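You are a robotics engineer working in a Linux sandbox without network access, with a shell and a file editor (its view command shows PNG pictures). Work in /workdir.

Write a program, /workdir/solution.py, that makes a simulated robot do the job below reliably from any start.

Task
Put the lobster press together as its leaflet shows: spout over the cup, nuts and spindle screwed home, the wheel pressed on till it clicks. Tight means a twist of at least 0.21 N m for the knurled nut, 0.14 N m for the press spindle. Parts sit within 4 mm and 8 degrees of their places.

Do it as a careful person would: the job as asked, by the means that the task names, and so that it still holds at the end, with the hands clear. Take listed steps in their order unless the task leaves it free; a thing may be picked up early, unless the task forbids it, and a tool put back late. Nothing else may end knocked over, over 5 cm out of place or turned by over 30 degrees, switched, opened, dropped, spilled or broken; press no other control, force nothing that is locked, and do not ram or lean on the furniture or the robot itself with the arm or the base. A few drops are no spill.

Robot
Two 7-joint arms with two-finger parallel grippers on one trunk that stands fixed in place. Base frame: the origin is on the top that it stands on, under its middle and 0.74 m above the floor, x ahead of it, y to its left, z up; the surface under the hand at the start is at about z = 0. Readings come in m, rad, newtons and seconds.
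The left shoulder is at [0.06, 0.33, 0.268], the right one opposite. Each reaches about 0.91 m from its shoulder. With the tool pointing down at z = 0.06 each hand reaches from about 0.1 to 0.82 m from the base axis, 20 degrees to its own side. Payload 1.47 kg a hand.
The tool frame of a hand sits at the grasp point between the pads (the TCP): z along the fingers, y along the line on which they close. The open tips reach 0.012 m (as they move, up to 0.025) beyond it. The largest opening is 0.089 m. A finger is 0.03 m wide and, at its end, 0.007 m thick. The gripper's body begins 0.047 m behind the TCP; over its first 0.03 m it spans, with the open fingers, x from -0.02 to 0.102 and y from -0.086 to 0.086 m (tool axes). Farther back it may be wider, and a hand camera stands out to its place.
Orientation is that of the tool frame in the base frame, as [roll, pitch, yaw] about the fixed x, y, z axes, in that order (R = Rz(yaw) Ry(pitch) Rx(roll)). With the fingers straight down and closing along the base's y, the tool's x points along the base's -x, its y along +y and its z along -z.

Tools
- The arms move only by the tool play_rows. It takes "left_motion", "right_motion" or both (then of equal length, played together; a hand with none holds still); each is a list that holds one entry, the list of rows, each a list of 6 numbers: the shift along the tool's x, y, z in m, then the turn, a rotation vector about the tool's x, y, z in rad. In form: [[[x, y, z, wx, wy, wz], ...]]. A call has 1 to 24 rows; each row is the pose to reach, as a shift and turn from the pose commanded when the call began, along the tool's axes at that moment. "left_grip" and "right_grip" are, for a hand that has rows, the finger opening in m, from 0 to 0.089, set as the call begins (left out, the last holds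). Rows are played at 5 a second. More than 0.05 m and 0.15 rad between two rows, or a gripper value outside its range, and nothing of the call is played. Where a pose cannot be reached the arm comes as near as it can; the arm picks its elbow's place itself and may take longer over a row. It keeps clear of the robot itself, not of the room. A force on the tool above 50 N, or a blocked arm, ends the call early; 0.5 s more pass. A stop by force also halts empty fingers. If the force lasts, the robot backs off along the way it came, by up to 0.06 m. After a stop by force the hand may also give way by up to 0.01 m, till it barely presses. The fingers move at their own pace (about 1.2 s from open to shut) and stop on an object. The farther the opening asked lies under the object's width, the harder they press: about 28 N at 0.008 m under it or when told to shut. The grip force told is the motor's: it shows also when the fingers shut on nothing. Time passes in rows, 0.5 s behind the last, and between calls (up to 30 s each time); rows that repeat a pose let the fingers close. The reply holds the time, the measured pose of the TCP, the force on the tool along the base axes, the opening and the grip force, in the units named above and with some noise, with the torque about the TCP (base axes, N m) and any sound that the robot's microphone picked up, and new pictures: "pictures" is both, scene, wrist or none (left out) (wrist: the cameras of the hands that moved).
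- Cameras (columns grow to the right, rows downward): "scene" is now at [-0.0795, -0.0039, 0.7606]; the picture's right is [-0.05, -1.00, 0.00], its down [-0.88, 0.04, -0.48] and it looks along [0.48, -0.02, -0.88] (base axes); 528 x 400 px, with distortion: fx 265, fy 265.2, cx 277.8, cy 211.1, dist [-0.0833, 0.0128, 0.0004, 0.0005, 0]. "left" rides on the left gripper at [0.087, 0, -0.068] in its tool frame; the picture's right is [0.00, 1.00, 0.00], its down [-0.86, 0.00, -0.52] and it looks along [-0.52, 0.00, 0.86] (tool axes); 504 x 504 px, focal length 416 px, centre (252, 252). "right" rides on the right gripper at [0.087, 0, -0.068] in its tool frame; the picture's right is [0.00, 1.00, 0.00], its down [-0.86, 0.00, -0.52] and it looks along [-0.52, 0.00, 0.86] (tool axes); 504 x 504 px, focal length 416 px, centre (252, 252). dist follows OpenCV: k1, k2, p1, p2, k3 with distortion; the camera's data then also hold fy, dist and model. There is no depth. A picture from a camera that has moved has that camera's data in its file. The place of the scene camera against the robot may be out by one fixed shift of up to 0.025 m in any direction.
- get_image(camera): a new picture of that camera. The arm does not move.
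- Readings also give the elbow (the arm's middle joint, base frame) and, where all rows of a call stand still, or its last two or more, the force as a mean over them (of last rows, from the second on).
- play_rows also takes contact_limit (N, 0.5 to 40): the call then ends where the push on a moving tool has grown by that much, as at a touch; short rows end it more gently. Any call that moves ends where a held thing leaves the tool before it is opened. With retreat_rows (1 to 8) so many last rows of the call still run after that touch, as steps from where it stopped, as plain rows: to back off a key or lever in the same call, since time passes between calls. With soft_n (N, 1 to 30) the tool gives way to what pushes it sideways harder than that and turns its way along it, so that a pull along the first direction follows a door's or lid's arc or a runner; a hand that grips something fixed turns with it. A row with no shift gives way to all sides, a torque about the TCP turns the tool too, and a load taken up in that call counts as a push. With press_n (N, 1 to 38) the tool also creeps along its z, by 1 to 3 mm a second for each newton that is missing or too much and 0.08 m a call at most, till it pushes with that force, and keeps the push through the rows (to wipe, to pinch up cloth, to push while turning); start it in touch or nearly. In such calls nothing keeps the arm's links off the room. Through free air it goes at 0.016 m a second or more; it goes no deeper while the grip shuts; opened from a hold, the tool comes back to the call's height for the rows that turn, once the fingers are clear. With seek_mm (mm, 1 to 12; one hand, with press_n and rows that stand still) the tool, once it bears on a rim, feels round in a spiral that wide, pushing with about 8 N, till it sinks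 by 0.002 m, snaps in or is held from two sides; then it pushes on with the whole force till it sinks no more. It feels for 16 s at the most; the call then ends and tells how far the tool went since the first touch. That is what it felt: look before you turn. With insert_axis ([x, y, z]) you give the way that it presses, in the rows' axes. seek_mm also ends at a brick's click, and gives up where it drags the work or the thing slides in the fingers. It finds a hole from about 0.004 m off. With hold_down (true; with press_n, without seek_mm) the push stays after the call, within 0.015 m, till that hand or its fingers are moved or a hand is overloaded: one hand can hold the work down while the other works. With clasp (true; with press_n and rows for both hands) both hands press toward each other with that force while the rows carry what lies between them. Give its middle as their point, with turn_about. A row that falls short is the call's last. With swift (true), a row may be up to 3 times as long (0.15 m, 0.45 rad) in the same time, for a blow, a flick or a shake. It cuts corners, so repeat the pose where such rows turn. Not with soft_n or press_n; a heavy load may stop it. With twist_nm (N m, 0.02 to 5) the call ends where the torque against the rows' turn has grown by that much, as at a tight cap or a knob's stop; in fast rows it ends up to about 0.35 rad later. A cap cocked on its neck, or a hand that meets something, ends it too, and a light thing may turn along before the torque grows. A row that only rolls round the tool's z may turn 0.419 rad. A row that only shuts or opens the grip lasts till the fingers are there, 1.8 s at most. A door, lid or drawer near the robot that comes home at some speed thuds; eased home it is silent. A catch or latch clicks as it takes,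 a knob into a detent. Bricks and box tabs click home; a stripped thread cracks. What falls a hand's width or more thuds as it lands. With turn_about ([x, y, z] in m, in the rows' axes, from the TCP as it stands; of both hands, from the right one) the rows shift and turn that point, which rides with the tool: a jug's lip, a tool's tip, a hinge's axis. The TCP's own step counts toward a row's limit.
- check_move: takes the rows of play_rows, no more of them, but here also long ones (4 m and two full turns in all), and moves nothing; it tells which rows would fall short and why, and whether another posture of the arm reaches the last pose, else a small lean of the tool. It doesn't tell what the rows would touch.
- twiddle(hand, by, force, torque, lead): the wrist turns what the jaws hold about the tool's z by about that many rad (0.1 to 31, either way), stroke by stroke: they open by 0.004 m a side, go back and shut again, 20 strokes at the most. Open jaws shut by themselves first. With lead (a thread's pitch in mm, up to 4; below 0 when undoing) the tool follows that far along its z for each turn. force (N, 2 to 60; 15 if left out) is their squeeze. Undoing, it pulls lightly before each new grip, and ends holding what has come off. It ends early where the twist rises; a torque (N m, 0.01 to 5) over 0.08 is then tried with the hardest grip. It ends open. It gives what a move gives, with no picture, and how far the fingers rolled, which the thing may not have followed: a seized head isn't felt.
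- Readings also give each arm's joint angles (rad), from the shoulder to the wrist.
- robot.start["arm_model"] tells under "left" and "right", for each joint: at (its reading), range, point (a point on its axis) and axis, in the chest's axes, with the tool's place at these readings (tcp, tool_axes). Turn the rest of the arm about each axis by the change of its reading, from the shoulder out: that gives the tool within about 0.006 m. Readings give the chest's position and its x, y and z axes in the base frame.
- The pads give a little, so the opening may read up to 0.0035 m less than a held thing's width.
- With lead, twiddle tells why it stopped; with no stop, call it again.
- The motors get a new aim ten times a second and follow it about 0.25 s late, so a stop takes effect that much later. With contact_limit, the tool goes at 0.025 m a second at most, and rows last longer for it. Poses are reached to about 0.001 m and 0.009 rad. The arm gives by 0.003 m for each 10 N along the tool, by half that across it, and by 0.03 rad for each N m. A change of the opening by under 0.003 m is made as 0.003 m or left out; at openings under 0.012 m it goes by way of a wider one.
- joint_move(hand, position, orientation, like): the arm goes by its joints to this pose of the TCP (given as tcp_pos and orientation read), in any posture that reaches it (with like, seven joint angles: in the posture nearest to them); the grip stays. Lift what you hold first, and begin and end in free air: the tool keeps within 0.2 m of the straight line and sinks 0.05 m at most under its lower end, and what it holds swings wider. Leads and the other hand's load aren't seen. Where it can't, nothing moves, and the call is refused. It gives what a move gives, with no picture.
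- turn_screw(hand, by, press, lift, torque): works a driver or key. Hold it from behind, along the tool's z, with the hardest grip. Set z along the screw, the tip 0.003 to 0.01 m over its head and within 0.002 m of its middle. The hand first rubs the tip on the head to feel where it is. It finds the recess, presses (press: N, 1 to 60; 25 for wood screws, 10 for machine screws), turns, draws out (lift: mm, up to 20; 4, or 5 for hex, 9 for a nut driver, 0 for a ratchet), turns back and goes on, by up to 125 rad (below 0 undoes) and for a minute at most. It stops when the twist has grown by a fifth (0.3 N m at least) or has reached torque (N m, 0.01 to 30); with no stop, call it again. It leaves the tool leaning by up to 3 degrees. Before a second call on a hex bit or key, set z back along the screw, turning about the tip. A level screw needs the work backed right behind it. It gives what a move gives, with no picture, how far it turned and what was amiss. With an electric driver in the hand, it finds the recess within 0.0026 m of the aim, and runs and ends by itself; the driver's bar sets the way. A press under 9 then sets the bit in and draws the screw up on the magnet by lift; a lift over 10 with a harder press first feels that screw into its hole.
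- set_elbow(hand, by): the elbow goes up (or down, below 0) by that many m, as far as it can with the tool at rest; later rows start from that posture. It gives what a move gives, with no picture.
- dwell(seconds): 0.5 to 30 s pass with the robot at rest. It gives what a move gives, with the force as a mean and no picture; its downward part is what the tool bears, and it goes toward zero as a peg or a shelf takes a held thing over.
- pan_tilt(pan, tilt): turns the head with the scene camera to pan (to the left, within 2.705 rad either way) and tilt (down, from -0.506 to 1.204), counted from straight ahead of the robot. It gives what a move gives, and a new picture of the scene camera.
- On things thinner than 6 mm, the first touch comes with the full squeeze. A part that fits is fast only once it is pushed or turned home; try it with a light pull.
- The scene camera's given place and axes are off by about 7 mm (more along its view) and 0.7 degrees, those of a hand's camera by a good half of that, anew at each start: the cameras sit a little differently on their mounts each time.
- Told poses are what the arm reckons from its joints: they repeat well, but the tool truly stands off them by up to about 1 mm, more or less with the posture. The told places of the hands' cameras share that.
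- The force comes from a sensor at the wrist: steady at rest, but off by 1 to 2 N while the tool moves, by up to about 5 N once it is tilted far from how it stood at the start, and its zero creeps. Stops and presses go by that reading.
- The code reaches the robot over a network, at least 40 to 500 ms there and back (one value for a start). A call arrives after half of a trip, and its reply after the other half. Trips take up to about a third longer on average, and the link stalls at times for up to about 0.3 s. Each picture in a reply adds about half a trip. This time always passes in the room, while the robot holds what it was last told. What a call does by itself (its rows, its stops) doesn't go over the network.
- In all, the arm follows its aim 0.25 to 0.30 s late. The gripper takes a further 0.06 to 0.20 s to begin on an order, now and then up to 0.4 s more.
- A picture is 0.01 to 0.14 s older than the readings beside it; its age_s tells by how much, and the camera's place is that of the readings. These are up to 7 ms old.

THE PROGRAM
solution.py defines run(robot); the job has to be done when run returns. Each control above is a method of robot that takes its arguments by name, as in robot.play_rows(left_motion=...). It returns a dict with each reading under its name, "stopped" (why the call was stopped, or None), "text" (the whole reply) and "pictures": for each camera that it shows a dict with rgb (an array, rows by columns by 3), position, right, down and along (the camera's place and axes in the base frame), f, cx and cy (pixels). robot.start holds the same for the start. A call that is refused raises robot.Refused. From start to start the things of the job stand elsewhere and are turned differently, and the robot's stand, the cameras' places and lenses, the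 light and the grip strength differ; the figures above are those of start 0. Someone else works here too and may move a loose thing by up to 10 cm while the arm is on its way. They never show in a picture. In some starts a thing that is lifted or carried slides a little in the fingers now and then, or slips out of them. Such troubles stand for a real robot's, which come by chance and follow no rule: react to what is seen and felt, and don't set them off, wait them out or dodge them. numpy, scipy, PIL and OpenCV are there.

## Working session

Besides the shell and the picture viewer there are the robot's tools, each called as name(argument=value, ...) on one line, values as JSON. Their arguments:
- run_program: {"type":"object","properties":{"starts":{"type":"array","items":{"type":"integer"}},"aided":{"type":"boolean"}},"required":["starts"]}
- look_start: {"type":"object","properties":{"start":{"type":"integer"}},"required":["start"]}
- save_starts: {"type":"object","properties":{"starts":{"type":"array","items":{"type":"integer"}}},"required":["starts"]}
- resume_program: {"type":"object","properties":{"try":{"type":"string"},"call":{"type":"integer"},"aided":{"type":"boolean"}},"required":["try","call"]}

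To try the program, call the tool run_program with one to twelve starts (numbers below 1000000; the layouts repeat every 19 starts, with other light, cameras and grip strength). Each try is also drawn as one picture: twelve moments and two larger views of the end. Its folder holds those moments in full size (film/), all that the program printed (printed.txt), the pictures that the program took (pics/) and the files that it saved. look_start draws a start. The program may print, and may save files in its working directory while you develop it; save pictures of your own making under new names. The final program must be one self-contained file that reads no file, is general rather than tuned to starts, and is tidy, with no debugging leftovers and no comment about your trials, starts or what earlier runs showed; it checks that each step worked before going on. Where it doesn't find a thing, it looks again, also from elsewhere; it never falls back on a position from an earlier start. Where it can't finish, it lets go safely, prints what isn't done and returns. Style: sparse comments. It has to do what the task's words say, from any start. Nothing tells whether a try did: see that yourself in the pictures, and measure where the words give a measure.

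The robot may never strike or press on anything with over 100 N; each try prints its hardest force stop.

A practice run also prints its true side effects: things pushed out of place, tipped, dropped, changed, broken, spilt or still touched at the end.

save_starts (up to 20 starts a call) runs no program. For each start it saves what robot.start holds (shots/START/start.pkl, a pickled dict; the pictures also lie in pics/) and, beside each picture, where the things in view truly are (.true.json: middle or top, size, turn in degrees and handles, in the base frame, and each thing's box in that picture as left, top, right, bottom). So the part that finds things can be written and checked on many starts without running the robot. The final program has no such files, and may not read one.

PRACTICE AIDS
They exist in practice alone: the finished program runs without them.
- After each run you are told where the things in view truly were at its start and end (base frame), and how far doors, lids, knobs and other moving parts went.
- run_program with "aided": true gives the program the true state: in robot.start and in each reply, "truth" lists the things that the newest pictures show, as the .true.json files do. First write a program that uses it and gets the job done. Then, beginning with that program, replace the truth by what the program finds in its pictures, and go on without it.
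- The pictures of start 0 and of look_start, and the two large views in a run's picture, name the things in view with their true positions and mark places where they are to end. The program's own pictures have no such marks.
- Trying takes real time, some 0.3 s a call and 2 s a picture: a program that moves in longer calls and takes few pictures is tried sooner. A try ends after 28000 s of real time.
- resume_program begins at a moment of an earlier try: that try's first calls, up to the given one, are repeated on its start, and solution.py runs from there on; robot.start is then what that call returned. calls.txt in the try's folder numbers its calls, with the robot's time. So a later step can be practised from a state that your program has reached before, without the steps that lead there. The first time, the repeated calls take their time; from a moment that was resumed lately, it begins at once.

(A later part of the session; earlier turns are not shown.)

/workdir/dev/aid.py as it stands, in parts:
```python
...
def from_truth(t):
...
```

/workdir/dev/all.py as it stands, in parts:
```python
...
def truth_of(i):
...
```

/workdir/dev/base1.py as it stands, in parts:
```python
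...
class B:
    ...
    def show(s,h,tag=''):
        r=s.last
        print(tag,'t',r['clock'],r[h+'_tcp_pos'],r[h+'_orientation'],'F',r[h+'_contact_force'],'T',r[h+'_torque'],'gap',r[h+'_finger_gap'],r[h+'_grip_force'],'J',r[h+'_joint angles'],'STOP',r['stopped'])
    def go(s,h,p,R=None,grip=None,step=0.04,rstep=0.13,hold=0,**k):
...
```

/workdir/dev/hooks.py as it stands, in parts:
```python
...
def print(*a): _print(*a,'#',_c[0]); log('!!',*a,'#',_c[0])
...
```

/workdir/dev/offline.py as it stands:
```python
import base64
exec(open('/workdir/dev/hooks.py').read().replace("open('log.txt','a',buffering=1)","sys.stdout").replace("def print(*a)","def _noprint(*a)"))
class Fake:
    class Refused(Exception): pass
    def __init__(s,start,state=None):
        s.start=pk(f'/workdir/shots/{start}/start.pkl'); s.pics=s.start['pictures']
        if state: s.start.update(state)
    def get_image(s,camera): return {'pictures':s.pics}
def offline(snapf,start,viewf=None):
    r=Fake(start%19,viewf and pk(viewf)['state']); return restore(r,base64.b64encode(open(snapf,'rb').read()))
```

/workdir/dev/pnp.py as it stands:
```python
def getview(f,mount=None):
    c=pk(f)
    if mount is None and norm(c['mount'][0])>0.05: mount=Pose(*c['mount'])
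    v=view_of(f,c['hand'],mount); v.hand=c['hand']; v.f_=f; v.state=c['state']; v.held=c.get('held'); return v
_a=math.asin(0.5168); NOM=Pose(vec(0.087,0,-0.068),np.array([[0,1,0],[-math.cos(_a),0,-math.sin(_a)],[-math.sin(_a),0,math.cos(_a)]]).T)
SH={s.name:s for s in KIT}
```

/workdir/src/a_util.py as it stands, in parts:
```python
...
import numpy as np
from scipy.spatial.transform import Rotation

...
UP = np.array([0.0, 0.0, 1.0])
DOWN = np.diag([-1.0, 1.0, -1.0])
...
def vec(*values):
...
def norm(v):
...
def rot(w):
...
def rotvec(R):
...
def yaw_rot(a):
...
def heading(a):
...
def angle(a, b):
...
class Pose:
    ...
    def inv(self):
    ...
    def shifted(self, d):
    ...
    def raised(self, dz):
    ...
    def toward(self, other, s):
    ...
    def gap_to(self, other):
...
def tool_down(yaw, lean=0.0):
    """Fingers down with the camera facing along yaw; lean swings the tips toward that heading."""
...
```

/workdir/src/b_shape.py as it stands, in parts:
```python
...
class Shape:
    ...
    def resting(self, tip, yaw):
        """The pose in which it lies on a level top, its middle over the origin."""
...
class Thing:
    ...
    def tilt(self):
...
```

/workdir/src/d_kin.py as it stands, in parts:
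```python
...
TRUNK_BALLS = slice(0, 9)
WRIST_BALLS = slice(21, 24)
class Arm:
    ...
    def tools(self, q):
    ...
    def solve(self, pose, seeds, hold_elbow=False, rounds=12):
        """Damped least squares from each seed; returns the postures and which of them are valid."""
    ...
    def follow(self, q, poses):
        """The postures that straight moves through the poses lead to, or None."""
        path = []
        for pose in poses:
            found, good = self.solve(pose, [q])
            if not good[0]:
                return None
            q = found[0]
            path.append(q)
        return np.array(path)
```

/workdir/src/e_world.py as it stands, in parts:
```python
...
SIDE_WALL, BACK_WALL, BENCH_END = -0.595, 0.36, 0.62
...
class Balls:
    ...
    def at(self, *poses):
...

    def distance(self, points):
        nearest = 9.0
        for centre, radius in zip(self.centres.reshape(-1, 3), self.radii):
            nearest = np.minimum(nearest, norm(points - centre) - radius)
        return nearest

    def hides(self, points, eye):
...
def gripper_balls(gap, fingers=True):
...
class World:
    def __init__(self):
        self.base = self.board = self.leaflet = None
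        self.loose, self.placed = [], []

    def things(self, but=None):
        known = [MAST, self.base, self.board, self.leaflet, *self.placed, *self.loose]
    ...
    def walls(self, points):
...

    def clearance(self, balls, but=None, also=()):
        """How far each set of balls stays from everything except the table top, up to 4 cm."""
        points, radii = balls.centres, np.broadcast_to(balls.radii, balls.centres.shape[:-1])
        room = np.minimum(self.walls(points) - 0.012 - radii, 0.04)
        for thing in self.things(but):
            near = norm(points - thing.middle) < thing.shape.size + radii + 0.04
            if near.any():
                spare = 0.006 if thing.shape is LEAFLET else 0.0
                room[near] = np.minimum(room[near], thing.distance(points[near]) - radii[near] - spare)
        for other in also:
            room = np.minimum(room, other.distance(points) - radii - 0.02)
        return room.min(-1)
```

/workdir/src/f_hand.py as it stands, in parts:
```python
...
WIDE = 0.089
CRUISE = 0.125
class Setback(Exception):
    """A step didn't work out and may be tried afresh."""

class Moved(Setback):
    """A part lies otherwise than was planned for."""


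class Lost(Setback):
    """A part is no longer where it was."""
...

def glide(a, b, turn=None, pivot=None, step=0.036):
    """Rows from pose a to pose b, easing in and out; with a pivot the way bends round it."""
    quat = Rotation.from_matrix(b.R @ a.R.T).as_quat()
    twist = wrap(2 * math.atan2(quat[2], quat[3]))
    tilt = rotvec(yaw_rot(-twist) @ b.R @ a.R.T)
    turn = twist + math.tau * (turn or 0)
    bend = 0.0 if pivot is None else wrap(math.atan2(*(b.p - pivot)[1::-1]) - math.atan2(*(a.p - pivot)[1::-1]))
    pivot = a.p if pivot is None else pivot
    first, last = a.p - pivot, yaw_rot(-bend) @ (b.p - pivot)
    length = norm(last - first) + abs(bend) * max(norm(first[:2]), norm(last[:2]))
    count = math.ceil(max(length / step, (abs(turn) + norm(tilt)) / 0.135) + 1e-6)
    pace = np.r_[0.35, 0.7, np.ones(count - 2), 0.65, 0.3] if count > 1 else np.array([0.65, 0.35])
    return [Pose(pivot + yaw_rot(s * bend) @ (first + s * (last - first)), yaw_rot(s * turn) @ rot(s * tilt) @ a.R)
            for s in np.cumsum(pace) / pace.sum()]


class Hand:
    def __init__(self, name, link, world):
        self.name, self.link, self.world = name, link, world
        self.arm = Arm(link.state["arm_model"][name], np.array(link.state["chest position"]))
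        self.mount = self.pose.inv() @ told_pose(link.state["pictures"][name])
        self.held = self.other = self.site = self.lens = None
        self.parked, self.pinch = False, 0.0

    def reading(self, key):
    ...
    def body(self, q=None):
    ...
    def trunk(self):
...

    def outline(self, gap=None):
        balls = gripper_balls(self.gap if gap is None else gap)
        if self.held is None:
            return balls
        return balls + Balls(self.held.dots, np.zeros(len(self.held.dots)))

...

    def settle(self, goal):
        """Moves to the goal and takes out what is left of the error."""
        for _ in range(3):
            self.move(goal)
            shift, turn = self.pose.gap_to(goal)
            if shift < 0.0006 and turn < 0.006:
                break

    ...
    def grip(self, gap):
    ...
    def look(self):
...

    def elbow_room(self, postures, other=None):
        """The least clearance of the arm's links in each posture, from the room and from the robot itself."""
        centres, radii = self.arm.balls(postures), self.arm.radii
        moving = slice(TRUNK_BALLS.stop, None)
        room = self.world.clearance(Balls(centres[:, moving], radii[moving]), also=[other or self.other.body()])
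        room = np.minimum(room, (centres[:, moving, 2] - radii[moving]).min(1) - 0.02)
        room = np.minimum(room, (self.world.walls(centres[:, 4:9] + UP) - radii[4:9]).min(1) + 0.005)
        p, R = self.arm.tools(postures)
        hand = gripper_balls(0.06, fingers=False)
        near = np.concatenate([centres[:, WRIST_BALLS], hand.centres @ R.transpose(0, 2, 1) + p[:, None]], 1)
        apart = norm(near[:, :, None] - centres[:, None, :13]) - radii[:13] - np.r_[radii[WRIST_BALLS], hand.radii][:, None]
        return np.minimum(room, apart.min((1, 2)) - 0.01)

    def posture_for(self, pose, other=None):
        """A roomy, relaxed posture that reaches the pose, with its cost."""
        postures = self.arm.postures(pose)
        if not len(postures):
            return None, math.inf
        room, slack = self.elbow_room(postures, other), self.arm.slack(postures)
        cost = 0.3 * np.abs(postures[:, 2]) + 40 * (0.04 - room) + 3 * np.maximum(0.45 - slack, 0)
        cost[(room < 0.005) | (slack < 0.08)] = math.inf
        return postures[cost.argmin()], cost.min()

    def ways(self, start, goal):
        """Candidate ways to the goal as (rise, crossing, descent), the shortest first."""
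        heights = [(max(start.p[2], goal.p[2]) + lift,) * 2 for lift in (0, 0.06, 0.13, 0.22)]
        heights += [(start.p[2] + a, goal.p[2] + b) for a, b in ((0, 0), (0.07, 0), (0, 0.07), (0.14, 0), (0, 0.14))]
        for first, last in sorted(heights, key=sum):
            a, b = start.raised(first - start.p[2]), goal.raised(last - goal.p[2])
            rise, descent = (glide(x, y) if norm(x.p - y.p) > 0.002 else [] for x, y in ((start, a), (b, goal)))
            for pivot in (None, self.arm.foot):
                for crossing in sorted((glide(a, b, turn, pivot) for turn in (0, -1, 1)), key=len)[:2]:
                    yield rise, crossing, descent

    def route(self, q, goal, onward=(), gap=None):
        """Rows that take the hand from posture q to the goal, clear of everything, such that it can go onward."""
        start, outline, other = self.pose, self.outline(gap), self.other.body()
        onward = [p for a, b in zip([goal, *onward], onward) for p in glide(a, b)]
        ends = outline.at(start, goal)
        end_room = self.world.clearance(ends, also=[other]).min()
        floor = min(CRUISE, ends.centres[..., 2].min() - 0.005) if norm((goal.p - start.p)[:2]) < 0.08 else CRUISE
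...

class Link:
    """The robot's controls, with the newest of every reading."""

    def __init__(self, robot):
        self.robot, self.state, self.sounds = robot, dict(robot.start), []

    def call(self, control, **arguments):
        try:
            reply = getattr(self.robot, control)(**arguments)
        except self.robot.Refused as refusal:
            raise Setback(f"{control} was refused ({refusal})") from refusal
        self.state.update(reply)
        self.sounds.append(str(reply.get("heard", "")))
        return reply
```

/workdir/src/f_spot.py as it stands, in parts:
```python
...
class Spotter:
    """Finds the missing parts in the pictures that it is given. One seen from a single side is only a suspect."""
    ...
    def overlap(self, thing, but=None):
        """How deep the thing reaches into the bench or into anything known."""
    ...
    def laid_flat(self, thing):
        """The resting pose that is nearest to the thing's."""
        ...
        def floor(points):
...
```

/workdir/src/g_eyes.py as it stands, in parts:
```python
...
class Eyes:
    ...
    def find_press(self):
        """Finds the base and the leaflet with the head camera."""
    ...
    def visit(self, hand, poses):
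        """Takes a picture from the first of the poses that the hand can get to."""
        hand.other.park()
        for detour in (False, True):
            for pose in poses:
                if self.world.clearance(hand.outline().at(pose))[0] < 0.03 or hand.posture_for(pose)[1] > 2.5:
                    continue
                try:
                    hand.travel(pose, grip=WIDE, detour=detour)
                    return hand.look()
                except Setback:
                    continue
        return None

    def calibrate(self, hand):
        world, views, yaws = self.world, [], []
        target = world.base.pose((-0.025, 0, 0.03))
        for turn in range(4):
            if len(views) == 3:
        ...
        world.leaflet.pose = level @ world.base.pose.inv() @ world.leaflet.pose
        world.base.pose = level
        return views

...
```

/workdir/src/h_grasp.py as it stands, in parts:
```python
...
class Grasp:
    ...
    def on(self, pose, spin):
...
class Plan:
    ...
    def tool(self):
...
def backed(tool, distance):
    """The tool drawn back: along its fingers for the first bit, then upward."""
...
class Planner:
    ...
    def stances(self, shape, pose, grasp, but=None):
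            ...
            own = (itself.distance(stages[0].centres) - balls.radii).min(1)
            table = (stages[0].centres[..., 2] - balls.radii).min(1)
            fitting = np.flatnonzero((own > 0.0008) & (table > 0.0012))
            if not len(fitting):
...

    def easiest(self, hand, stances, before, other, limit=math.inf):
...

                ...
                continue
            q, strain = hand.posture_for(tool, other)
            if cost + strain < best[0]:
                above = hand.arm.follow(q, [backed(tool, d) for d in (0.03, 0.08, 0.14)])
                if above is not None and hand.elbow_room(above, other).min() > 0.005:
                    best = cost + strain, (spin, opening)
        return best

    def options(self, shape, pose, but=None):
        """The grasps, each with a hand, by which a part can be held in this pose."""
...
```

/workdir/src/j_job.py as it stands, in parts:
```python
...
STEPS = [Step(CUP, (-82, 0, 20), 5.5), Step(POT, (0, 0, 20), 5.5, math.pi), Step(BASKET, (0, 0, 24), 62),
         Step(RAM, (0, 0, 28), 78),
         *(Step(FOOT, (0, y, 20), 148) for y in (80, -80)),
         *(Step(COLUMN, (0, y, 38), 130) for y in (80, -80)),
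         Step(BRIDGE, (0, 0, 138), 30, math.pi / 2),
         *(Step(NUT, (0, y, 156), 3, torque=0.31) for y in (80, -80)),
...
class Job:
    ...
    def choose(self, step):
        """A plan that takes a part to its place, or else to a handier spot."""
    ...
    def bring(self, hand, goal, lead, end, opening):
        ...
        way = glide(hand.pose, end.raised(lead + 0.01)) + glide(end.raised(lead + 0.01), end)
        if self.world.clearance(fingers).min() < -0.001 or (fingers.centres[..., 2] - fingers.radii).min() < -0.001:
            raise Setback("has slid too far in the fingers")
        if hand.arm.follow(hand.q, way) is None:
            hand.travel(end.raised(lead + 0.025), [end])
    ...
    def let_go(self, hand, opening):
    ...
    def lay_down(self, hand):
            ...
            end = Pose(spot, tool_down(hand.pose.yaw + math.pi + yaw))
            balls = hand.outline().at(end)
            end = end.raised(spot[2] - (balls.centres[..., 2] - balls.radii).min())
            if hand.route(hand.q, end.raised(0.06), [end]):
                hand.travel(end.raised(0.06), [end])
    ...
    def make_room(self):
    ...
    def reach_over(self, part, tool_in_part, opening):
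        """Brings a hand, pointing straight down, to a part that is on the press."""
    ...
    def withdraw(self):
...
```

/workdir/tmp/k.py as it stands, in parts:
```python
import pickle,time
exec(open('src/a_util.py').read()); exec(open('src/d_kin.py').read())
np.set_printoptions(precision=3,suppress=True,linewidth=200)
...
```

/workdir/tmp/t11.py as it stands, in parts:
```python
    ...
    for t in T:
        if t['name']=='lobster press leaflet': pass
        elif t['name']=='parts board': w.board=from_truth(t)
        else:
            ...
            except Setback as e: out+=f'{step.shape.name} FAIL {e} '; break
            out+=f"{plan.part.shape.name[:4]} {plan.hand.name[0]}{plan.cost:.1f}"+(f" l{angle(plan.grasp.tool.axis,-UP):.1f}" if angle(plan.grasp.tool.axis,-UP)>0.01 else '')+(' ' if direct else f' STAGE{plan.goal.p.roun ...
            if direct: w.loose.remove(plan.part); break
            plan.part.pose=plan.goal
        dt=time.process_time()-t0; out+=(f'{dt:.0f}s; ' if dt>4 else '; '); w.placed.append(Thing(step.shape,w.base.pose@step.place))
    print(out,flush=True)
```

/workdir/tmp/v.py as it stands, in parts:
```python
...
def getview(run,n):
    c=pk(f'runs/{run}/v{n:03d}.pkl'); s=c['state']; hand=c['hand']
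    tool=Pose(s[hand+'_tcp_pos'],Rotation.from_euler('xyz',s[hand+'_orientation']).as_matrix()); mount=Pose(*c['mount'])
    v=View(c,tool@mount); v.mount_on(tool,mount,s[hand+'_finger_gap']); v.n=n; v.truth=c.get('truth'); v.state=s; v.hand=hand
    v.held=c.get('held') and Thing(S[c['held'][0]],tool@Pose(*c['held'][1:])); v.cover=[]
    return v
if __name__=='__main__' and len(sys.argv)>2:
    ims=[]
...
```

```bash
cd /workdir && python - <<'E'
import re
def sub(f,a,b,n=1):
    s=open(f).read(); assert s.count(a)>=1,(f,a); open(f,'w').write(s.replace(a,b) if n==0 else s.replace(a,b,n))
sub('src/d_kin.py','''        """The postures that straight moves through the poses lead to, or None."""
        path = []
        for pose in poses:
            found, good = self.solve(pose, [q])
            if not good[0]:
                return None
            q = found[0]
            path.append(q)
        return np.array(path)

''','''        """From q on, the postures that straight moves through the poses lead to, as far as the arm gets."""
        path = [q]
        for pose in poses:
            found, good = self.solve(pose, path[-1:])
            if not good[0]:
                break
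            path.append(found[0])
        return np.array(path)
''')
sub('src/e_world.py','''    def distance(self, points):
        nearest = 9.0
        for centre, radius in zip(self.centres.reshape(-1, 3), self.radii):
            nearest = np.minimum(nearest, norm(points - centre) - radius)
        return nearest
''','''    def on(self, p, R):
        return Balls(self.centres @ R.transpose(0, 2, 1) + p[:, None], self.radii)

    def distance(self, points):
        apart = cdist(points.reshape(-1, 3), self.centres.reshape(-1, 3)) - self.radii
        return apart.min(1).reshape(points.shape[:-1])

    def lowest(self):
        return (self.centres[..., 2] - self.radii).min(-1)
''')
sub('src/a_util.py','from scipy.spatial.transform','from scipy.spatial.distance import cdist\nfrom scipy.spatial.transform')
sub('src/e_world.py','''        self.loose, self.placed = [], []
''','''        self.loose, self.placed = [], []
        self.doubt = 0.03
''')
sub('src/e_world.py','''def clearance(self, balls, but=None, also=()):''','def clearance(self, balls, but=None):')
sub('src/e_world.py','self.walls(points) - 0.012 - radii','self.walls(points) - 0.012 - self.doubt - radii')
sub('src/e_world.py','''        for other in also:
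            room = np.minimum(room, other.distance(points) - radii - 0.02)
''','')
sub('src/g_eyes.py','world.base.pose = level\n','world.base.pose, world.doubt = level, 0.0\n')
s=open('src/f_hand.py').read()
a=s.index('def glide('); b=s.index('class Hand:')
s=s[:a]+'''def glide(a, b, step=0.036):
    """Rows from pose a to pose b, easing in and out."""
    shift, turn = a.gap_to(b)
    count = math.ceil(max(shift / step, turn / 0.135) + 1e-6)
    pace = np.r_[0.35, 0.7, np.ones(count - 2), 0.65, 0.3] if count > 1 else np.array([0.65, 0.35])
    return [a.toward(b, s) for s in np.cumsum(pace) / pace.sum()]


class Router:
    """Finds a way for one arm in joint space. Close to a tight start or goal it makes do with less room."""
    LEVERS = vec(0.55, 0.6, 0.45, 0.5, 0.25, 0.28, 0.12)

    def __init__(self, hand, gap, spare):
        self.hand, self.arm, self.world, self.spare = hand, hand.arm, hand.world, spare
        self.outline, self.other = hand.outline(gap), hand.other.body()

    def margins(self, postures):
        """What each posture has to spare: at the links, round the hand, under it, beside the open pot and in tilt."""
        p, R = self.arm.tools(postures)
        balls = self.outline.on(p, R)
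        aside = norm((p - self.world.base.pose.p)[:, :2]) - (0.07 if self.hand.held and self.world.placed else 0.0)
        return np.c_[self.hand.elbow_room(postures, self.other) - 0.012 - self.spare, self.world.clearance(balls) - 0.022,
                     balls.lowest() - CRUISE, aside, -0.1 * (R[:, 2, 2] + 0.65)]

    def stem(self, q, cost):
        """(cost, rise, posture) for a few postures straight above q."""
        pose = self.arm.tool(q)
        path = self.arm.follow(q, [pose.raised(0.02 * i) for i in range(1, 14)])
        margins = self.margins(path)
        clear = (margins[:, :2] >= np.minimum(margins[0, :2] - 0.002, (-0.008 - self.spare, -0.019))).all(1)
        count = np.argmin(np.r_[clear, False])
        costs = cost + 0.02 * np.arange(count) + 0.2 * (np.arange(count) > 0) - 25 * np.minimum(margins[:count], 0).sum(1)
        picks = {min(costs.argmin() + more, count - 1) for more in (0, 3, 7, 11)}
        return [(costs[i], 0.02 * i, path[i]) for i in sorted(picks)]

    def advance(self, a, b):
        """The farthest posture on the line from a to b that the arm gets to."""
        count = 3 + int(norm((b - a) * self.LEVERS) / 0.018)
        line = a + (0.5 - 0.5 * np.cos(np.linspace(0, math.pi, count)))[:, None] * (b - a)
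        for first in range(1, count, 16):
            some = line[first:first + 16]
            away = self.arm.tools(some)[0][:, None] - self.places
            turned, level = norm((some[:, None] - self.ends) * self.LEVERS), norm(away[..., :2])
            rising = np.stack([0.04 * turned, 0.08 * turned, 1.5 * level, 0.5 * level, 0.04 * turned], -1)
            good = (self.margins(some) >= np.minimum((self.allowed + rising).min(1), 0)).all(1)
            if not good.all():
                return line[first + good.argmin() - 1]
        return b

    def grow(self, tree, target):
        branch = tree[np.argmin(norm((np.array([b[-1] for b in tree]) - target) * self.LEVERS))]
        reached = self.advance(branch[-1], target)
        if reached is target or norm((reached - branch[-1]) * self.LEVERS) > 0.015:
            tree.append([*branch, reached])
            return tree[-1]
        return None

    def explore(self, starts, goals):
        """Grows trees of ways from both ends until they meet."""
        trees, random = ([[q] for q in starts], [[q] for q in goals]), np.random.default_rng(len(self.hand.link.sounds))
        for i in range(400):
            tree, opposite = trees[i % 2], trees[1 - i % 2]
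            a, b = (t[random.integers(len(t))][-1] for t in (tree, opposite))
            target = a + random.uniform() ** 2 * (b - a) + random.normal(0, random.uniform(0.03, 0.25), 7) / self.LEVERS
            branch = self.grow(tree, np.clip(target, self.arm.limits[:, 0] + 0.08, self.arm.limits[:, 1] - 0.08))
            meeting = branch and self.grow(opposite, branch[-1])
            if meeting and meeting[-1] is branch[-1]:
                return self.shorten((branch + meeting[-2::-1])[::-1 if i % 2 else 1])
        return None

    def shorten(self, way):
        for _ in range(3):
            dense = [q for a, b in zip(way, way[1:]) for q in (a, (2 * a + b) / 3, (a + 2 * b) / 3)] + way[-1:]
            way, i = dense[:1], 0
            while i < len(dense) - 1:
                i = next((k for k in range(len(dense) - 1, i + 1, -1) if self.advance(dense[i], dense[k]) is dense[k]), i + 1)
                way.append(dense[i])
            way.reverse()
        return way[::-1]

    def find(self, arrivals):
        """How far to rise first, and the postures that then lead to a place above one of the arrivals."""
        starts, goals = self.stem(self.hand.q, 0.0), [end for cost, q in arrivals for end in self.stem(q, 0.4 * cost)]
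        self.ends = np.array([end[2] for end in starts + goals])
        self.places, self.allowed = self.arm.tools(self.ends)[0], self.margins(self.ends) - 0.002
        pairs = sorted(itertools.product(starts, goals), key=lambda p: p[0][0] + p[1][0] + norm((p[0][2] - p[1][2]) * self.LEVERS))
        for (_, rise, a), (_, _, b) in pairs[:24]:
            if self.advance(a, b) is b:
                return rise, [b]
        way = self.explore([end[2] for end in starts], [end[2] for end in goals])
        if way is None:
            raise Setback("there is no clear way for the arm")
        return next(rise for _, rise, q in starts if q is way[0]), way[1:]


'''+s[b:]
a=s.index('    def outline('); b=s.index('    def settle(')
s=s[:a]+'''    def outline(self, gap=None, fingers=True):
        balls = gripper_balls(self.gap if gap is None else gap, fingers)
        if self.held is None:
            return balls
        dots = self.held.dots[::1 if fingers else 5]
        return balls + Balls(dots, np.zeros(len(dots)))

    def act(self, control, **arguments):
        """Moves the hand; gives the reason if the robot stopped early."""
        self.parked = False
        stopped = self.link.call(control, **arguments).get("stopped")
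        if self.held is not None and (self.gap < self.pinch - 0.004 or "left the tool" in (stopped or "")):
            held, self.held = self.held, None
            raise Lost(held.shape, self.pose(held.middle), "slipped out of the fingers")
        return stopped

    def play(self, poses, grip=None, **options):
        if grip is not None:
            options[f"{self.name}_grip"] = float(min(grip, WIDE))
        for i in range(0, len(poses), 24):
            back = self.pose.inv()
            rows = [[float(x) for x in (*d.p, *rotvec(d.R))] for d in (back @ pose for pose in poses[i:i + 24])]
            stopped = self.act("play_rows", **{f"{self.name}_motion": [rows]}, **options)
            if stopped:
                return stopped
        return None

    def move(self, goal, step=0.03, **options):
        stopped = self.play(glide(self.pose, goal, step), **options)
        return stopped or ("the arm fell short" if self.pose.gap_to(goal)[0] > 0.008 else None)

'''+s[b:]
a=s.index('    def elbow_room('); b=s.index('class Link:')
s=s[:a]+'''    def elbow_room(self, postures, other=None):
        """The least clearance in each posture: of the links from the room, and of links and hand from the robot."""
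        centres, radii, world = self.arm.balls(postures), self.arm.radii, self.world
        links = Balls(centres[:, TRUNK_BALLS.stop:], radii[TRUNK_BALLS.stop:])
        hand = self.outline(0.06, fingers=False).on(*self.arm.tools(postures))
        limb, end = links + hand, Balls(centres[:, WRIST_BALLS], radii[WRIST_BALLS]) + hand
        own = norm(end.centres[:, :, None] - centres[:, None, :13]) - radii[:13] - end.radii[:, None]
        return np.min([world.clearance(links), links.lowest() - 0.02, own.min((1, 2)) - 0.018,
                       (world.walls(centres[:, 4:9] + UP) - radii[4:9]).min(1) + 0.005 - 0.5 * world.doubt,
                       ((other or self.other.body()).distance(limb.centres) - limb.radii).min(1) - 0.025], 0)

    def postures_for(self, pose, other=None):
        """(cost, posture) for the postures that reach the pose, the roomy and relaxed ones first."""
        postures = self.arm.postures(pose)
        if not len(postures):
            return []
        room, slack = self.elbow_room(postures, other), self.arm.slack(postures)
        cost = 0.3 * np.abs(postures[:, 2]) + 40 * (0.04 - room) + 3 * np.maximum(0.45 - slack, 0)
        return [(cost[i], postures[i]) for i in np.argsort(cost) if room[i] > 0.005 and slack[i] > 0.08]

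    def arrivals(self, way, other=None):
        """(cost, posture) for a few postures at the way's first pose from which the hand can go on to its last."""
        back, swings = [pose for a, b in zip(way[::-1], way[-2::-1]) for pose in glide(a, b, 0.05)], []
        for cost, q in self.postures_for(way[-1], other):
            if all(abs(q[2] - swing) > 0.3 for swing in swings):
                path = self.arm.follow(q, back)
                if len(path) > len(back) and self.elbow_room(path, other).min() > 0.004:
                    swings.append(q[2])
                    yield cost, path[-1]

    def swing_to(self, q):
        """A move by the joints, in pieces that stay near the straight line."""
        line = np.linspace(self.q, q, 9)
        p = self.arm.tools(line)[0]
        if norm(p - np.linspace(p[0], p[-1], 9)).max() > 0.14 or min(p[0, 2], p[-1, 2]) - p[:, 2].min() > 0.03:
            return self.swing_to(line[4]) or self.swing_to(q)
        pose = self.arm.tool(q)
        try:
            stopped = self.act("joint_move", hand=self.name, position=pose.p.tolist(), like=q.tolist(),
                               orientation=Rotation.from_matrix(pose.R).as_euler("xyz").tolist())
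        except Refusal as refusal:
            return str(refusal)
        return stopped or ("the arm took another posture" if np.abs(self.q - q).max() > 0.2 else None)

    def go(self, arrivals, gap):
        """Takes the arm to one of the arrivals or a little above it."""
        trouble = "it is out of reach"
        for spare in (0.0, 0.01, 0.02) if arrivals else ():
            rise, way = Router(self, gap, spare).find(arrivals)
            trouble = rise and self.move(self.pose.raised(rise), step=0.036)
            for q in way:
                if not trouble and np.abs(q - self.q).max() > 0.01:
                    trouble = self.swing_to(q)
            if not trouble:
                return
        raise Setback(trouble)

    def travel(self, goal, onward=(), grip=None):
        self.go(list(itertools.islice(self.arrivals([goal, *onward]), 3)), max(grip or 0.0, self.gap))
        if grip is not None and abs(grip - self.gap) > 0.0008:
            if abs(grip - self.gap) < 0.0035:
                self.grip(grip - 0.01)
            self.grip(grip)
        trouble = self.pose.gap_to(goal)[0] > 0.005 and self.move(goal)
        if trouble:
            raise Setback(trouble)

    def parking(self):
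        """(cost, posture) for postures out of the other arm's way."""
        y, side, foot = self.world.base.pose.p[1], self.arm.side, self.arm.foot
        for out, yaw in itertools.product((0.42, 0.36, 0.3), (1.6, -1.6)):
            aside = max(y + SIDE_WALL + 0.19, side * max(side * y + out, out))
            ahead = math.sqrt(max(0.42 ** 2 - (aside - foot[1]) ** 2, 0.2 ** 2))
            pose = Pose((foot[0] + ahead, aside, 0.41), tool_down(side * yaw))
            if self.world.clearance(self.outline().at(pose))[0] > 0.02:
                yield from self.postures_for(pose, self.other.trunk())[:1]

    def parked_body(self):
        return self.body() if self.parked else self.body(next(self.parking(), (0, None))[1])

    def park(self):
        if not self.parked:
            self.go(list(itertools.islice(self.parking(), 2)), self.gap)
            self.parked = True


'''+s[b:]
s=s.replace('raise Setback(f"{control} was refused','raise Refusal(f"{control} was refused')
s=s.replace('''class Moved(Setback):''','''class Refusal(Setback):
    """The robot wouldn't carry out a call."""


class Moved(Setback):''')
open('src/f_hand.py','w').write(s)
sub('src/h_grasp.py','''            q, strain = hand.posture_for(tool, other)
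            if cost + strain < best[0]:
                above = hand.arm.follow(q, [backed(tool, d) for d in (0.03, 0.08, 0.14)])
                if above is not None and hand.elbow_room(above, other).min() > 0.005:
                    best = cost + strain, (spin, opening)
''','''            strain = hand.strain([backed(tool, 0.11), backed(tool, 0.03), tool], other, best[0] - cost)
            if cost + strain < best[0]:
                best = cost + strain, (spin, opening)
''')
sub('src/f_hand.py','''    def arrivals(self, way, other=None):''','''    def arrivals(self, way, other=None, limit=math.inf):''')
sub('src/f_hand.py','''            if all(abs(q[2] - swing) > 0.3 for swing in swings):''','''            if cost < limit and all(abs(q[2] - swing) > 0.3 for swing in swings):''')
sub('src/f_hand.py','''    def swing_to(self, q):''','''    def strain(self, way, other, limit):
        return next(self.arrivals(way, other, limit), (math.inf,))[0]

    def swing_to(self, q):''')
sub('src/g_eyes.py','''        hand.other.park()
        for detour in (False, True):
            for pose in poses:
                if self.world.clearance(hand.outline().at(pose))[0] < 0.03 or hand.posture_for(pose)[1] > 2.5:
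                    continue
                try:
                    hand.travel(pose, grip=WIDE, detour=detour)
                    return hand.look()
                except Setback:
                    continue
        return None
''','''        outline, other = hand.outline(WIDE), hand.other.parked_body()
        roomy = (p for p in poses if self.world.clearance(outline.at(p))[0] > 0.03 and hand.strain([p], other, 1.6) < 1.6)
        for pose in itertools.islice(roomy, 3):
            hand.other.park()
            with suppress(Setback):
                hand.travel(pose, grip=WIDE)
                return hand.look()
        return None
''')
sub('src/j_job.py','if hand.arm.follow(hand.q, way) is None:','if len(hand.arm.follow(hand.q, way)) <= len(way):')
sub('src/j_job.py','''            balls = hand.outline().at(end)
            end = end.raised(spot[2] - (balls.centres[..., 2] - balls.radii).min())
            if hand.route(hand.q, end.raised(0.06), [end]):''','''            end = end.raised(spot[2] - hand.outline().at(end).lowest()[0])
            if any(hand.arrivals([end.raised(0.06), end])):''')
sub('src/j_job.py','(fingers.centres[..., 2] - fingers.radii).min() < -0.001','fingers.lowest().min() < -0.001')
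sub('src/h_grasp.py','table = (stages[0].centres[..., 2] - balls.radii).min(1)\n            fitting = np.flatnonzero((own > 0.0008) & (table > 0.0012))','fitting = np.flatnonzero((own > 0.0008) & (stages[0].lowest() > 0.0012))')
E
grep -n "posture_for\|\.route\|also=" src/*.py dev/hooks.py
```

```text
(no output)
```

```bash
cd /workdir && cat > dev/sim.py <<'E'
# kinematic dry run of planning and routing from the true layout
exec(open('/workdir/dev/data.py').read())
def setup(n,jitter=None):
    r=Fake(n); job=Job(r); w=job.world; st=job.link.state; H={h.name:h for h in job.hands}; stats=dict(jm=0,rows=0,rrt=0,len=0.0)
    job.link.call=lambda *a,**k: 1/0
    job.eyes.find_press(); w.doubt=0.0
    def setq(h,q):
        st[h.name+'_joint angles']=q; p=h.arm.tool(q); st[h.name+'_tcp_pos']=p.p; st[h.name+'_orientation']=Rotation.from_matrix(p.R).as_euler('xyz')
    def call(control,**k):
        job.link.sounds.append('')
        if control=='joint_move':
            h=H[k['hand']]; stats['jm']+=1; stats['len']+=norm((h.q-k['like'])*Router.LEVERS); setq(h,np.array(k['like']))
        elif control=='play_rows':
            stats['rows']+=1
            for n,h in H.items():
                if n+'_motion' in k:
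                    p=h.pose; path=h.arm.follow(h.q,[p@Pose(r[:3],rot(r[3:])) for r in k[n+'_motion'][0]]); setq(h,path[-1])
                    if n+'_grip' in k: st[n+'_finger_gap']=k[n+'_grip']
        return {}
    job.link.call=call
    for t in truth_of(n):
        if t['name']=='lobster press leaflet': pass
        elif t['name']=='parts board': w.board=from_truth(t)
        else:
            th=from_truth(t)
            if t['tilt']>50: th.pose=th.shape.resting(74,0.3).shifted(vec(*t['centre'][:2],0))
            w.loose.append(th)
    for h in job.hands: h.site=w.base.pose; setq(h,h.q)
    return job,stats
_ex=Router.explore
def dry(n,jitter=0):
    job,stats=setup(n); w=job.world; out=[]; rng=np.random.default_rng(jitter)
    def ex(self,*a):
        t0=time.process_time(); r=_ex(self,*a); out.append(f'<rrt {time.process_time()-t0:.1f}s {r and len(r)}>'); return r
    Router.explore=ex
    if jitter:
        sp=Spotter(w)
        for t in rng.permutation(w.loose)[:6]:
            for _ in range(20):
                c=Thing(t.shape,t.pose.turned(yaw_rot(rng.uniform(-1,1))).shifted(rng.uniform(0.06,0.1)*heading(rng.uniform(0,7))))
                f=w.floor(c.dots)
                if np.ptp(f)==0 and sp.overlap(c,t)<0.009 and min(h.trunk().distance(c.dots).min() for h in job.hands)>0.02:
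                    c.pose=sp.laid_flat(c)
                    if sp.overlap(Thing(c.shape,c.pose.raised(0.012)),t)<-0.003: t.pose=c.pose; break
    def carry(plan,lead):
        h,part=plan.hand,plan.part; h.other.park()
        h.travel(backed(plan.tool,0.11),[backed(plan.tool,0.03),plan.tool],grip=plan.opening)
        s=h.move(backed(plan.tool,0.04)) or h.move(plan.tool)
        if s: out.append('SHORT')
        h.grip(plan.grasp.width); h.held,h.pinch=Thing(part.shape,h.pose.inv()@part.pose),h.gap; w.loose.remove(part); h.move(h.pose.raised(0.04))
        end=plan.grasp.on(plan.goal,plan.end_spin); h.travel(end.raised(lead+0.025),[end])
        if h.move(end): out.append('SHORT')
        job.let_go(h,plan.release)
    def shift(plan): out.append(f'[early {plan.part.shape.name} {plan.hand.name[0]}{plan.cost:.1f}]'); carry(plan,0.004); w.loose.append(Thing(plan.part.shape,plan.goal))
    job.shift=shift; t00=time.process_time()
    try:
        job.hands[1].park(); job.make_room()
        for step in STEPS:
            t0=time.process_time()
            for k in range(4 if any(t.shape is step.shape for t in w.loose) else 0):
                plan,direct=job.choose(step); lean=angle(plan.grasp.tool.axis,-UP)
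                out.append(f"{plan.part.shape.name[:4]} {plan.hand.name[0]}{plan.cost:.1f}"+(f" l{lean:.1f}" if lean>0.01 else '')+('' if direct else ' STAGE'))
                carry(plan,step.lead if direct else 0.004)
                if direct: break
                w.loose.append(Thing(plan.part.shape,plan.goal))
            w.placed.append(Thing(step.shape,w.base.pose@step.place))
            if step.torque: h,tool=job.reach_over(w.placed[-1],Pose(UP*0.035,DOWN),0.043); h.move(tool); h.move(tool.raised(0.06))
            dt=time.process_time()-t0; out.append(f'{dt:.0f}s;' if dt>6 else ';')
        job.withdraw()
    except Setback as e: out.append(f'FAIL {step.shape.name if "step" in dir() else ""} {e}')
    print(n,jitter,' '.join(out).replace(' ;',';'),stats['jm'],stats['rows'],round(stats['len'],1),f'cpu {time.process_time()-t00:.0f}',flush=True)
    return job
snap=lambda *a,**k:None
_log=log
def log(*a): pass
if __name__=='__main__' and len(sys.argv)>1:
    for a in sys.argv[1:]: dry(*map(int,a.split('.')))
E
(python dev/sim.py 0 2 5 9 > tmp/o1.txt 2>&1 &  python dev/sim.py 8 12 16 17 > tmp/o2.txt 2>&1; wait); cat tmp/o1.txt tmp/o2.txt
```

```text
0 0 cup r0.6; pot l0.3; bask l0.4; ram l1.2; foot r3.5 l0.8 <rrt 0.6s 3>; foot r3.4 l0.6 <rrt 0.2s 4>; colu r0.3 <rrt 0.3s 3>; colu r0.2; brid l1.6 l0.3; nut l0.4 <rrt 0.3s 3>; nut r0.3; spin r0.1; whee r2.1 l0.3; 42 150 18.6 cpu 26
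2 0 cup l2.3 l0.6 <rrt 3.1s None> FAIL cup there is no clear way for the arm 2 6 1.0 cpu 7
5 0 cup l0.5; pot l0.3; bask l0.4; ram l0.3; foot r3.5 l0.6 <rrt 0.1s 3>; foot r4.8 l0.6; colu r0.2 <rrt 0.1s 3>; colu r0.2; brid r1.4; nut r0.9 <rrt 0.4s 3>; nut r2.1 l0.6; spin r1.4; whee r2.1 l0.3 <rrt 0.3s 3> <rrt 0.4s 3>; 37 144 18.5 cpu 25
9 0 [early ram l1.1] cup r1.9 <rrt 0.1s 3> <rrt 0.5s 3>; pot l0.4; bask r1.7 <rrt 0.1s 3>; ram l0.4; foot l0.5 STAGE foot l3.4 l0.6 10s;; colu r0.3 <rrt 0.3s 4>; colu r0.2; brid l2.5 l0.3 <rrt 0.5s 4> <rrt 3.1s None> FAIL bridge there is no clear way for the arm 35 99 16.1 cpu 41
8 0 [early column r0.2] cup l2.8 l0.6 7s; pot l0.6 <rrt 0.2s 4>; bask l0.7; ram l1.9 l0.6; foot l3.2 l0.6 <rrt 0.3s 3>; FAIL foot can't be grasped where it seems to be 18 65 7.2 cpu 29
12 0 cup l2.6 l0.6; pot r1.0 <rrt 0.1s 3> <rrt 0.6s 4>; bask l0.6; ram l2.1 l0.6; foot r3.4 l0.8 <rrt 0.8s 5>; foot r3.5 l0.6 <rrt 0.2s 3>; colu r0.3 <rrt 0.4s 4>; colu r0.5; brid r3.3 l0.6 <rrt 0.1s 3>; nut l1.3 <rrt 0.2s 3>; nut r2.5 l0.6; spin r0.3; whee r2.4 l0.3; 49 150 21.6 cpu 35
16 0 cup r1.6 <rrt 0.7s 3>; pot l0.2; bask l1.4; ram r0.6; foot r3.3 l0.8 <rrt 0.4s 3>; foot r4.6 l0.3 STAGE foot l3.4 l0.6 <rrt 0.2s 3> 10s; colu r0.3 <rrt 0.1s 3>; colu r0.2; brid r2.4 l0.6 <rrt 0.1s 3>; nut l0.5 <rrt 0.4s 3>; nut r2.8 l0.8; spin r0.0; whee l2.1 l0.6 <rrt 3.1s None> FAIL wheel there is no clear way for the arm 48 159 23.3 cpu 43
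17 0 cup l0.8; pot l0.2; bask l0.4; ram l1.3; foot r3.4 l0.6; foot r3.6 l0.8; colu r0.2 <rrt 0.1s 3>; colu r0.2; brid l4.3 l0.3; nut r1.6 <rrt 0.4s 3>; nut l2.0 l0.6 <rrt 1.0s 4>; spin l0.4; whee r0.4; 41 146 18.1 cpu 28
```

```bash
cd /workdir && cat > tmp/t16.py <<'E'
import sys; args=sys.argv[1:]; sys.argv=sys.argv[:1]
exec(open('dev/sim.py').read())
_f=Router.find
def find(self,arr):
    try: return _f(self,arr)
    except Setback:
        np.set_printoptions(linewidth=200,suppress=True,precision=3)
        print('start',self.hand.name,self.hand.held and self.hand.held.shape.name,'base',self.world.base.pose.p)
        for q,p,m in zip(self.ends,self.places,self.allowed): print(q.round(2),p,m*1000,self.arm.tool(q).axis)
        raise
Router.find=find
for a in args: dry(*map(int,a.split('.')))
E
(python tmp/t16.py 2 16 > tmp/o1.txt 2>&1 &  python tmp/t16.py 9 > tmp/o2.txt 2>&1; wait); cat tmp/o1.txt tmp/o2.txt | cut -c1-220
```

```text
start left cup base [ 0.365 -0.187  0.   ]
[ 1.13 -0.18 -0.02  2.78  0.87  0.82  0.77] [0.099 0.031 0.076] [ 26.    -21.599 -87.    341.625  15.534] [-0.527 -0.202 -0.825]
[ 0.96  0.64 -0.    1.36  0.48  1.52  0.84] [ 0.283 -0.186  0.167] [26.    16.     3.5   79.787 15.534] [-0.565  0.003 -0.825]
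[ 0.96  0.61 -0.    1.25  0.48  1.65  0.9 ] [ 0.283 -0.186  0.227] [26.    16.    63.499 79.787 15.534] [-0.565  0.003 -0.825]
[0.94 0.62 0.01 1.01 0.49 1.86 1.  ] [ 0.283 -0.186  0.307] [ 26.     16.    143.498  79.788  15.534] [-0.565  0.003 -0.825]
[0.92 0.68 0.03 0.79 0.51 1.99 1.07] [ 0.283 -0.186  0.347] [ 26.     16.    183.5    79.787  15.534] [-0.565  0.003 -0.825]
[0.66 0.68 0.43 1.37 0.25 1.46 0.98] [ 0.283 -0.186  0.167] [26.    16.     3.499 79.787 15.534] [-0.565  0.003 -0.825]
[0.66 0.64 0.44 1.27 0.26 1.59 1.03] [ 0.283 -0.186  0.227] [26.    16.    63.499 79.787 15.534] [-0.565  0.003 -0.825]
[0.69 0.65 0.46 1.02 0.26 1.8  1.12] [ 0.283 -0.186  0.307] [ 26.     16.    143.497  79.788  15.534] [-0.565  0.003 -0.825]
[0.72 0.71 0.46 0.81 0.25 1.94 1.18] [ 0.283 -0.186  0.347] [ 26.     16.    183.5    79.787  15.534] [-0.565  0.003 -0.825]
[ 1.25  0.69 -0.43  1.34  0.7   1.62  0.72] [ 0.283 -0.186  0.167] [26.    16.     3.5   79.787 15.534] [-0.565  0.003 -0.825]
[ 1.23  0.65 -0.44  1.23  0.69  1.75  0.79] [ 0.283 -0.186  0.227] [26.    16.    63.499 79.787 15.534] [-0.565  0.003 -0.825]
[ 1.17  0.66 -0.42  0.98  0.71  1.94  0.9 ] [ 0.283 -0.186  0.307] [ 26.     16.    143.498  79.789  15.533] [-0.565  0.003 -0.825]
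[ 1.11  0.71 -0.4   0.77  0.75  2.07  0.98] [ 0.283 -0.186  0.347] [ 26.     16.    183.5    79.787  15.534] [-0.565  0.003 -0.825]
2 0 cup l2.3 l0.6 <rrt 3.1s None> FAIL cup there is no clear way for the arm 2 6 1.0 cpu 7
start left wheel base [ 0.341 -0.048  0.   ]
[1.02 0.22 0.37 2.28 0.94 0.57 1.24] [ 0.086 -0.173  0.1  ] [ -3.67   16.    -67.    212.306  15.534] [-0.445 -0.348 -0.825]
[ 0.66  0.02 -0.    2.03  0.63  1.24  1.19] [ 0.344 -0.044  0.251] [ 26.     -2.239  83.9   -67.342  15.534] [-0.396 -0.403 -0.825]
[ 0.65 -0.02 -0.01  1.91  0.61  1.38  1.28] [ 0.344 -0.044  0.311] [ 26.     16.    143.899 -67.342  15.534] [-0.396 -0.403 -0.825]
[ 0.65 -0.02 -0.02  1.7   0.59  1.57  1.38] [ 0.344 -0.044  0.391] [ 26.     16.    223.899 -67.342  15.534] [-0.396 -0.403 -0.825]
[ 0.64  0.04 -0.03  1.41  0.6   1.77  1.5 ] [ 0.344 -0.044  0.471] [ 26.     16.    303.898 -67.342  15.534] [-0.396 -0.403 -0.825]
[0.26 0.02 0.39 2.03 0.63 1.24 1.2 ] [ 0.344 -0.044  0.251] [ 26.     -2.239  83.9   -67.342  15.534] [-0.396 -0.403 -0.825]
[ 0.25 -0.02  0.38  1.91  0.61  1.38  1.27] [ 0.344 -0.044  0.311] [ 26.     16.    143.899 -67.342  15.534] [-0.396 -0.403 -0.825]
[ 0.24 -0.02  0.37  1.7   0.6   1.57  1.38] [ 0.344 -0.044  0.391] [ 26.     16.    223.899 -67.342  15.534] [-0.396 -0.403 -0.825]
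[0.25 0.04 0.37 1.41 0.59 1.76 1.51] [ 0.344 -0.044  0.471] [ 26.     16.    303.899 -67.341  15.533] [-0.396 -0.403 -0.825]
[ 1.05  0.02 -0.4   2.03  0.64  1.25  1.19] [ 0.344 -0.044  0.251] [ 26.     -2.239  83.9   -67.342  15.534] [-0.396 -0.403 -0.825]
[ 1.05 -0.02 -0.41  1.91  0.6   1.38  1.28] [ 0.344 -0.044  0.311] [ 26.     16.    143.899 -67.342  15.534] [-0.396 -0.403 -0.825]
[ 1.05 -0.02 -0.41  1.7   0.58  1.56  1.39] [ 0.344 -0.044  0.391] [ 26.     16.    223.899 -67.342  15.534] [-0.396 -0.403 -0.825]
[ 1.02  0.05 -0.44  1.4   0.62  1.78  1.49] [ 0.344 -0.044  0.471] [ 26.     16.    303.898 -67.342  15.534] [-0.396 -0.403 -0.825]
16 0 cup r1.6 <rrt 0.7s 3>; pot l0.2; bask l1.4; ram r0.6; foot r3.3 l0.8 <rrt 0.5s 3>; foot r4.6 l0.3 STAGE foot l3.4 l0.6 <rrt 0.2s 3> 11s; colu r0.3 <rrt 0.1s 3>; colu r0.2; brid r2.4 l0.6 <rrt 0.1s 3>; nut l0.5 <rrt 
start left bridge base [0.274 0.065 0.   ]
[ 0.36  0.26  0.98  2.25 -0.58  0.45 -2.58] [ 0.187 -0.187  0.138] [  1.901  16.    -18.999 194.425  26.937] [ 0.123 -0.32  -0.939]
[ 0.75 -0.63  0.01  2.69  0.35  0.86  2.12] [0.274 0.062 0.223] [ 26.     -2.435  66.    -69.804  26.937] [-0.005 -0.343 -0.939]
[ 0.73 -0.67  0.01  2.55  0.31  1.05  2.17] [0.274 0.062 0.283] [ 26.     16.    125.999 -69.804  26.937] [-0.005 -0.343 -0.939]
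[ 0.73 -0.67  0.    2.32  0.28  1.26  2.23] [0.274 0.062 0.363] [ 26.     16.    205.999 -69.803  26.937] [-0.005 -0.343 -0.939]
[ 0.73 -0.6  -0.01  2.05  0.26  1.46  2.28] [0.274 0.062 0.443] [ 26.     16.    286.    -69.803  26.937] [-0.005 -0.343 -0.939]
[ 0.36 -0.66  0.36  2.67  0.61  0.97  1.91] [0.274 0.062 0.223] [ 26.     -2.435  66.    -69.804  26.937] [-0.005 -0.343 -0.939]
[ 0.34 -0.71  0.32  2.53  0.55  1.15  1.97] [0.274 0.062 0.283] [ 26.     16.    125.999 -69.803  26.937] [-0.005 -0.343 -0.939]
[ 0.32 -0.7   0.27  2.3   0.49  1.35  2.03] [0.274 0.062 0.363] [ 26.     16.    206.    -69.803  26.937] [-0.005 -0.343 -0.939]
[ 0.3  -0.63  0.24  2.03  0.45  1.54  2.1 ] [0.274 0.062 0.443] [ 26.     16.    286.    -69.804  26.937] [-0.005 -0.343 -0.939]
[-0.07 -0.82  0.69  2.63  0.88  1.18  1.69] [0.274 0.062 0.223] [ 26.     -2.435  66.    -69.804  26.937] [-0.005 -0.343 -0.939]
[-0.09 -0.85  0.6   2.5   0.79  1.34  1.75] [0.274 0.062 0.283] [ 26.     16.    126.    -69.803  26.937] [-0.005 -0.343 -0.939]
[-0.11 -0.81  0.51  2.27  0.7   1.52  1.83] [0.274 0.062 0.363] [ 26.     16.    206.    -69.803  26.937] [-0.005 -0.343 -0.939]
[-0.14 -0.72  0.46  2.01  0.65  1.69  1.91] [0.274 0.062 0.443] [ 26.     16.    286.    -69.804  26.937] [-0.005 -0.343 -0.939]
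9 0 [early ram l1.1] cup r1.9 <rrt 0.1s 3> <rrt 0.6s 3>; pot l0.4; bask r1.7 <rrt 0.1s 3>; ram l0.4; foot l0.5 STAGE foot l3.4 l0.6 11s;; colu r0.3 <rrt 0.4s 4>; colu r0.2; brid l2.5 l0.3 <rrt 0.6s 4> <rrt 3.4s None> FAI
```

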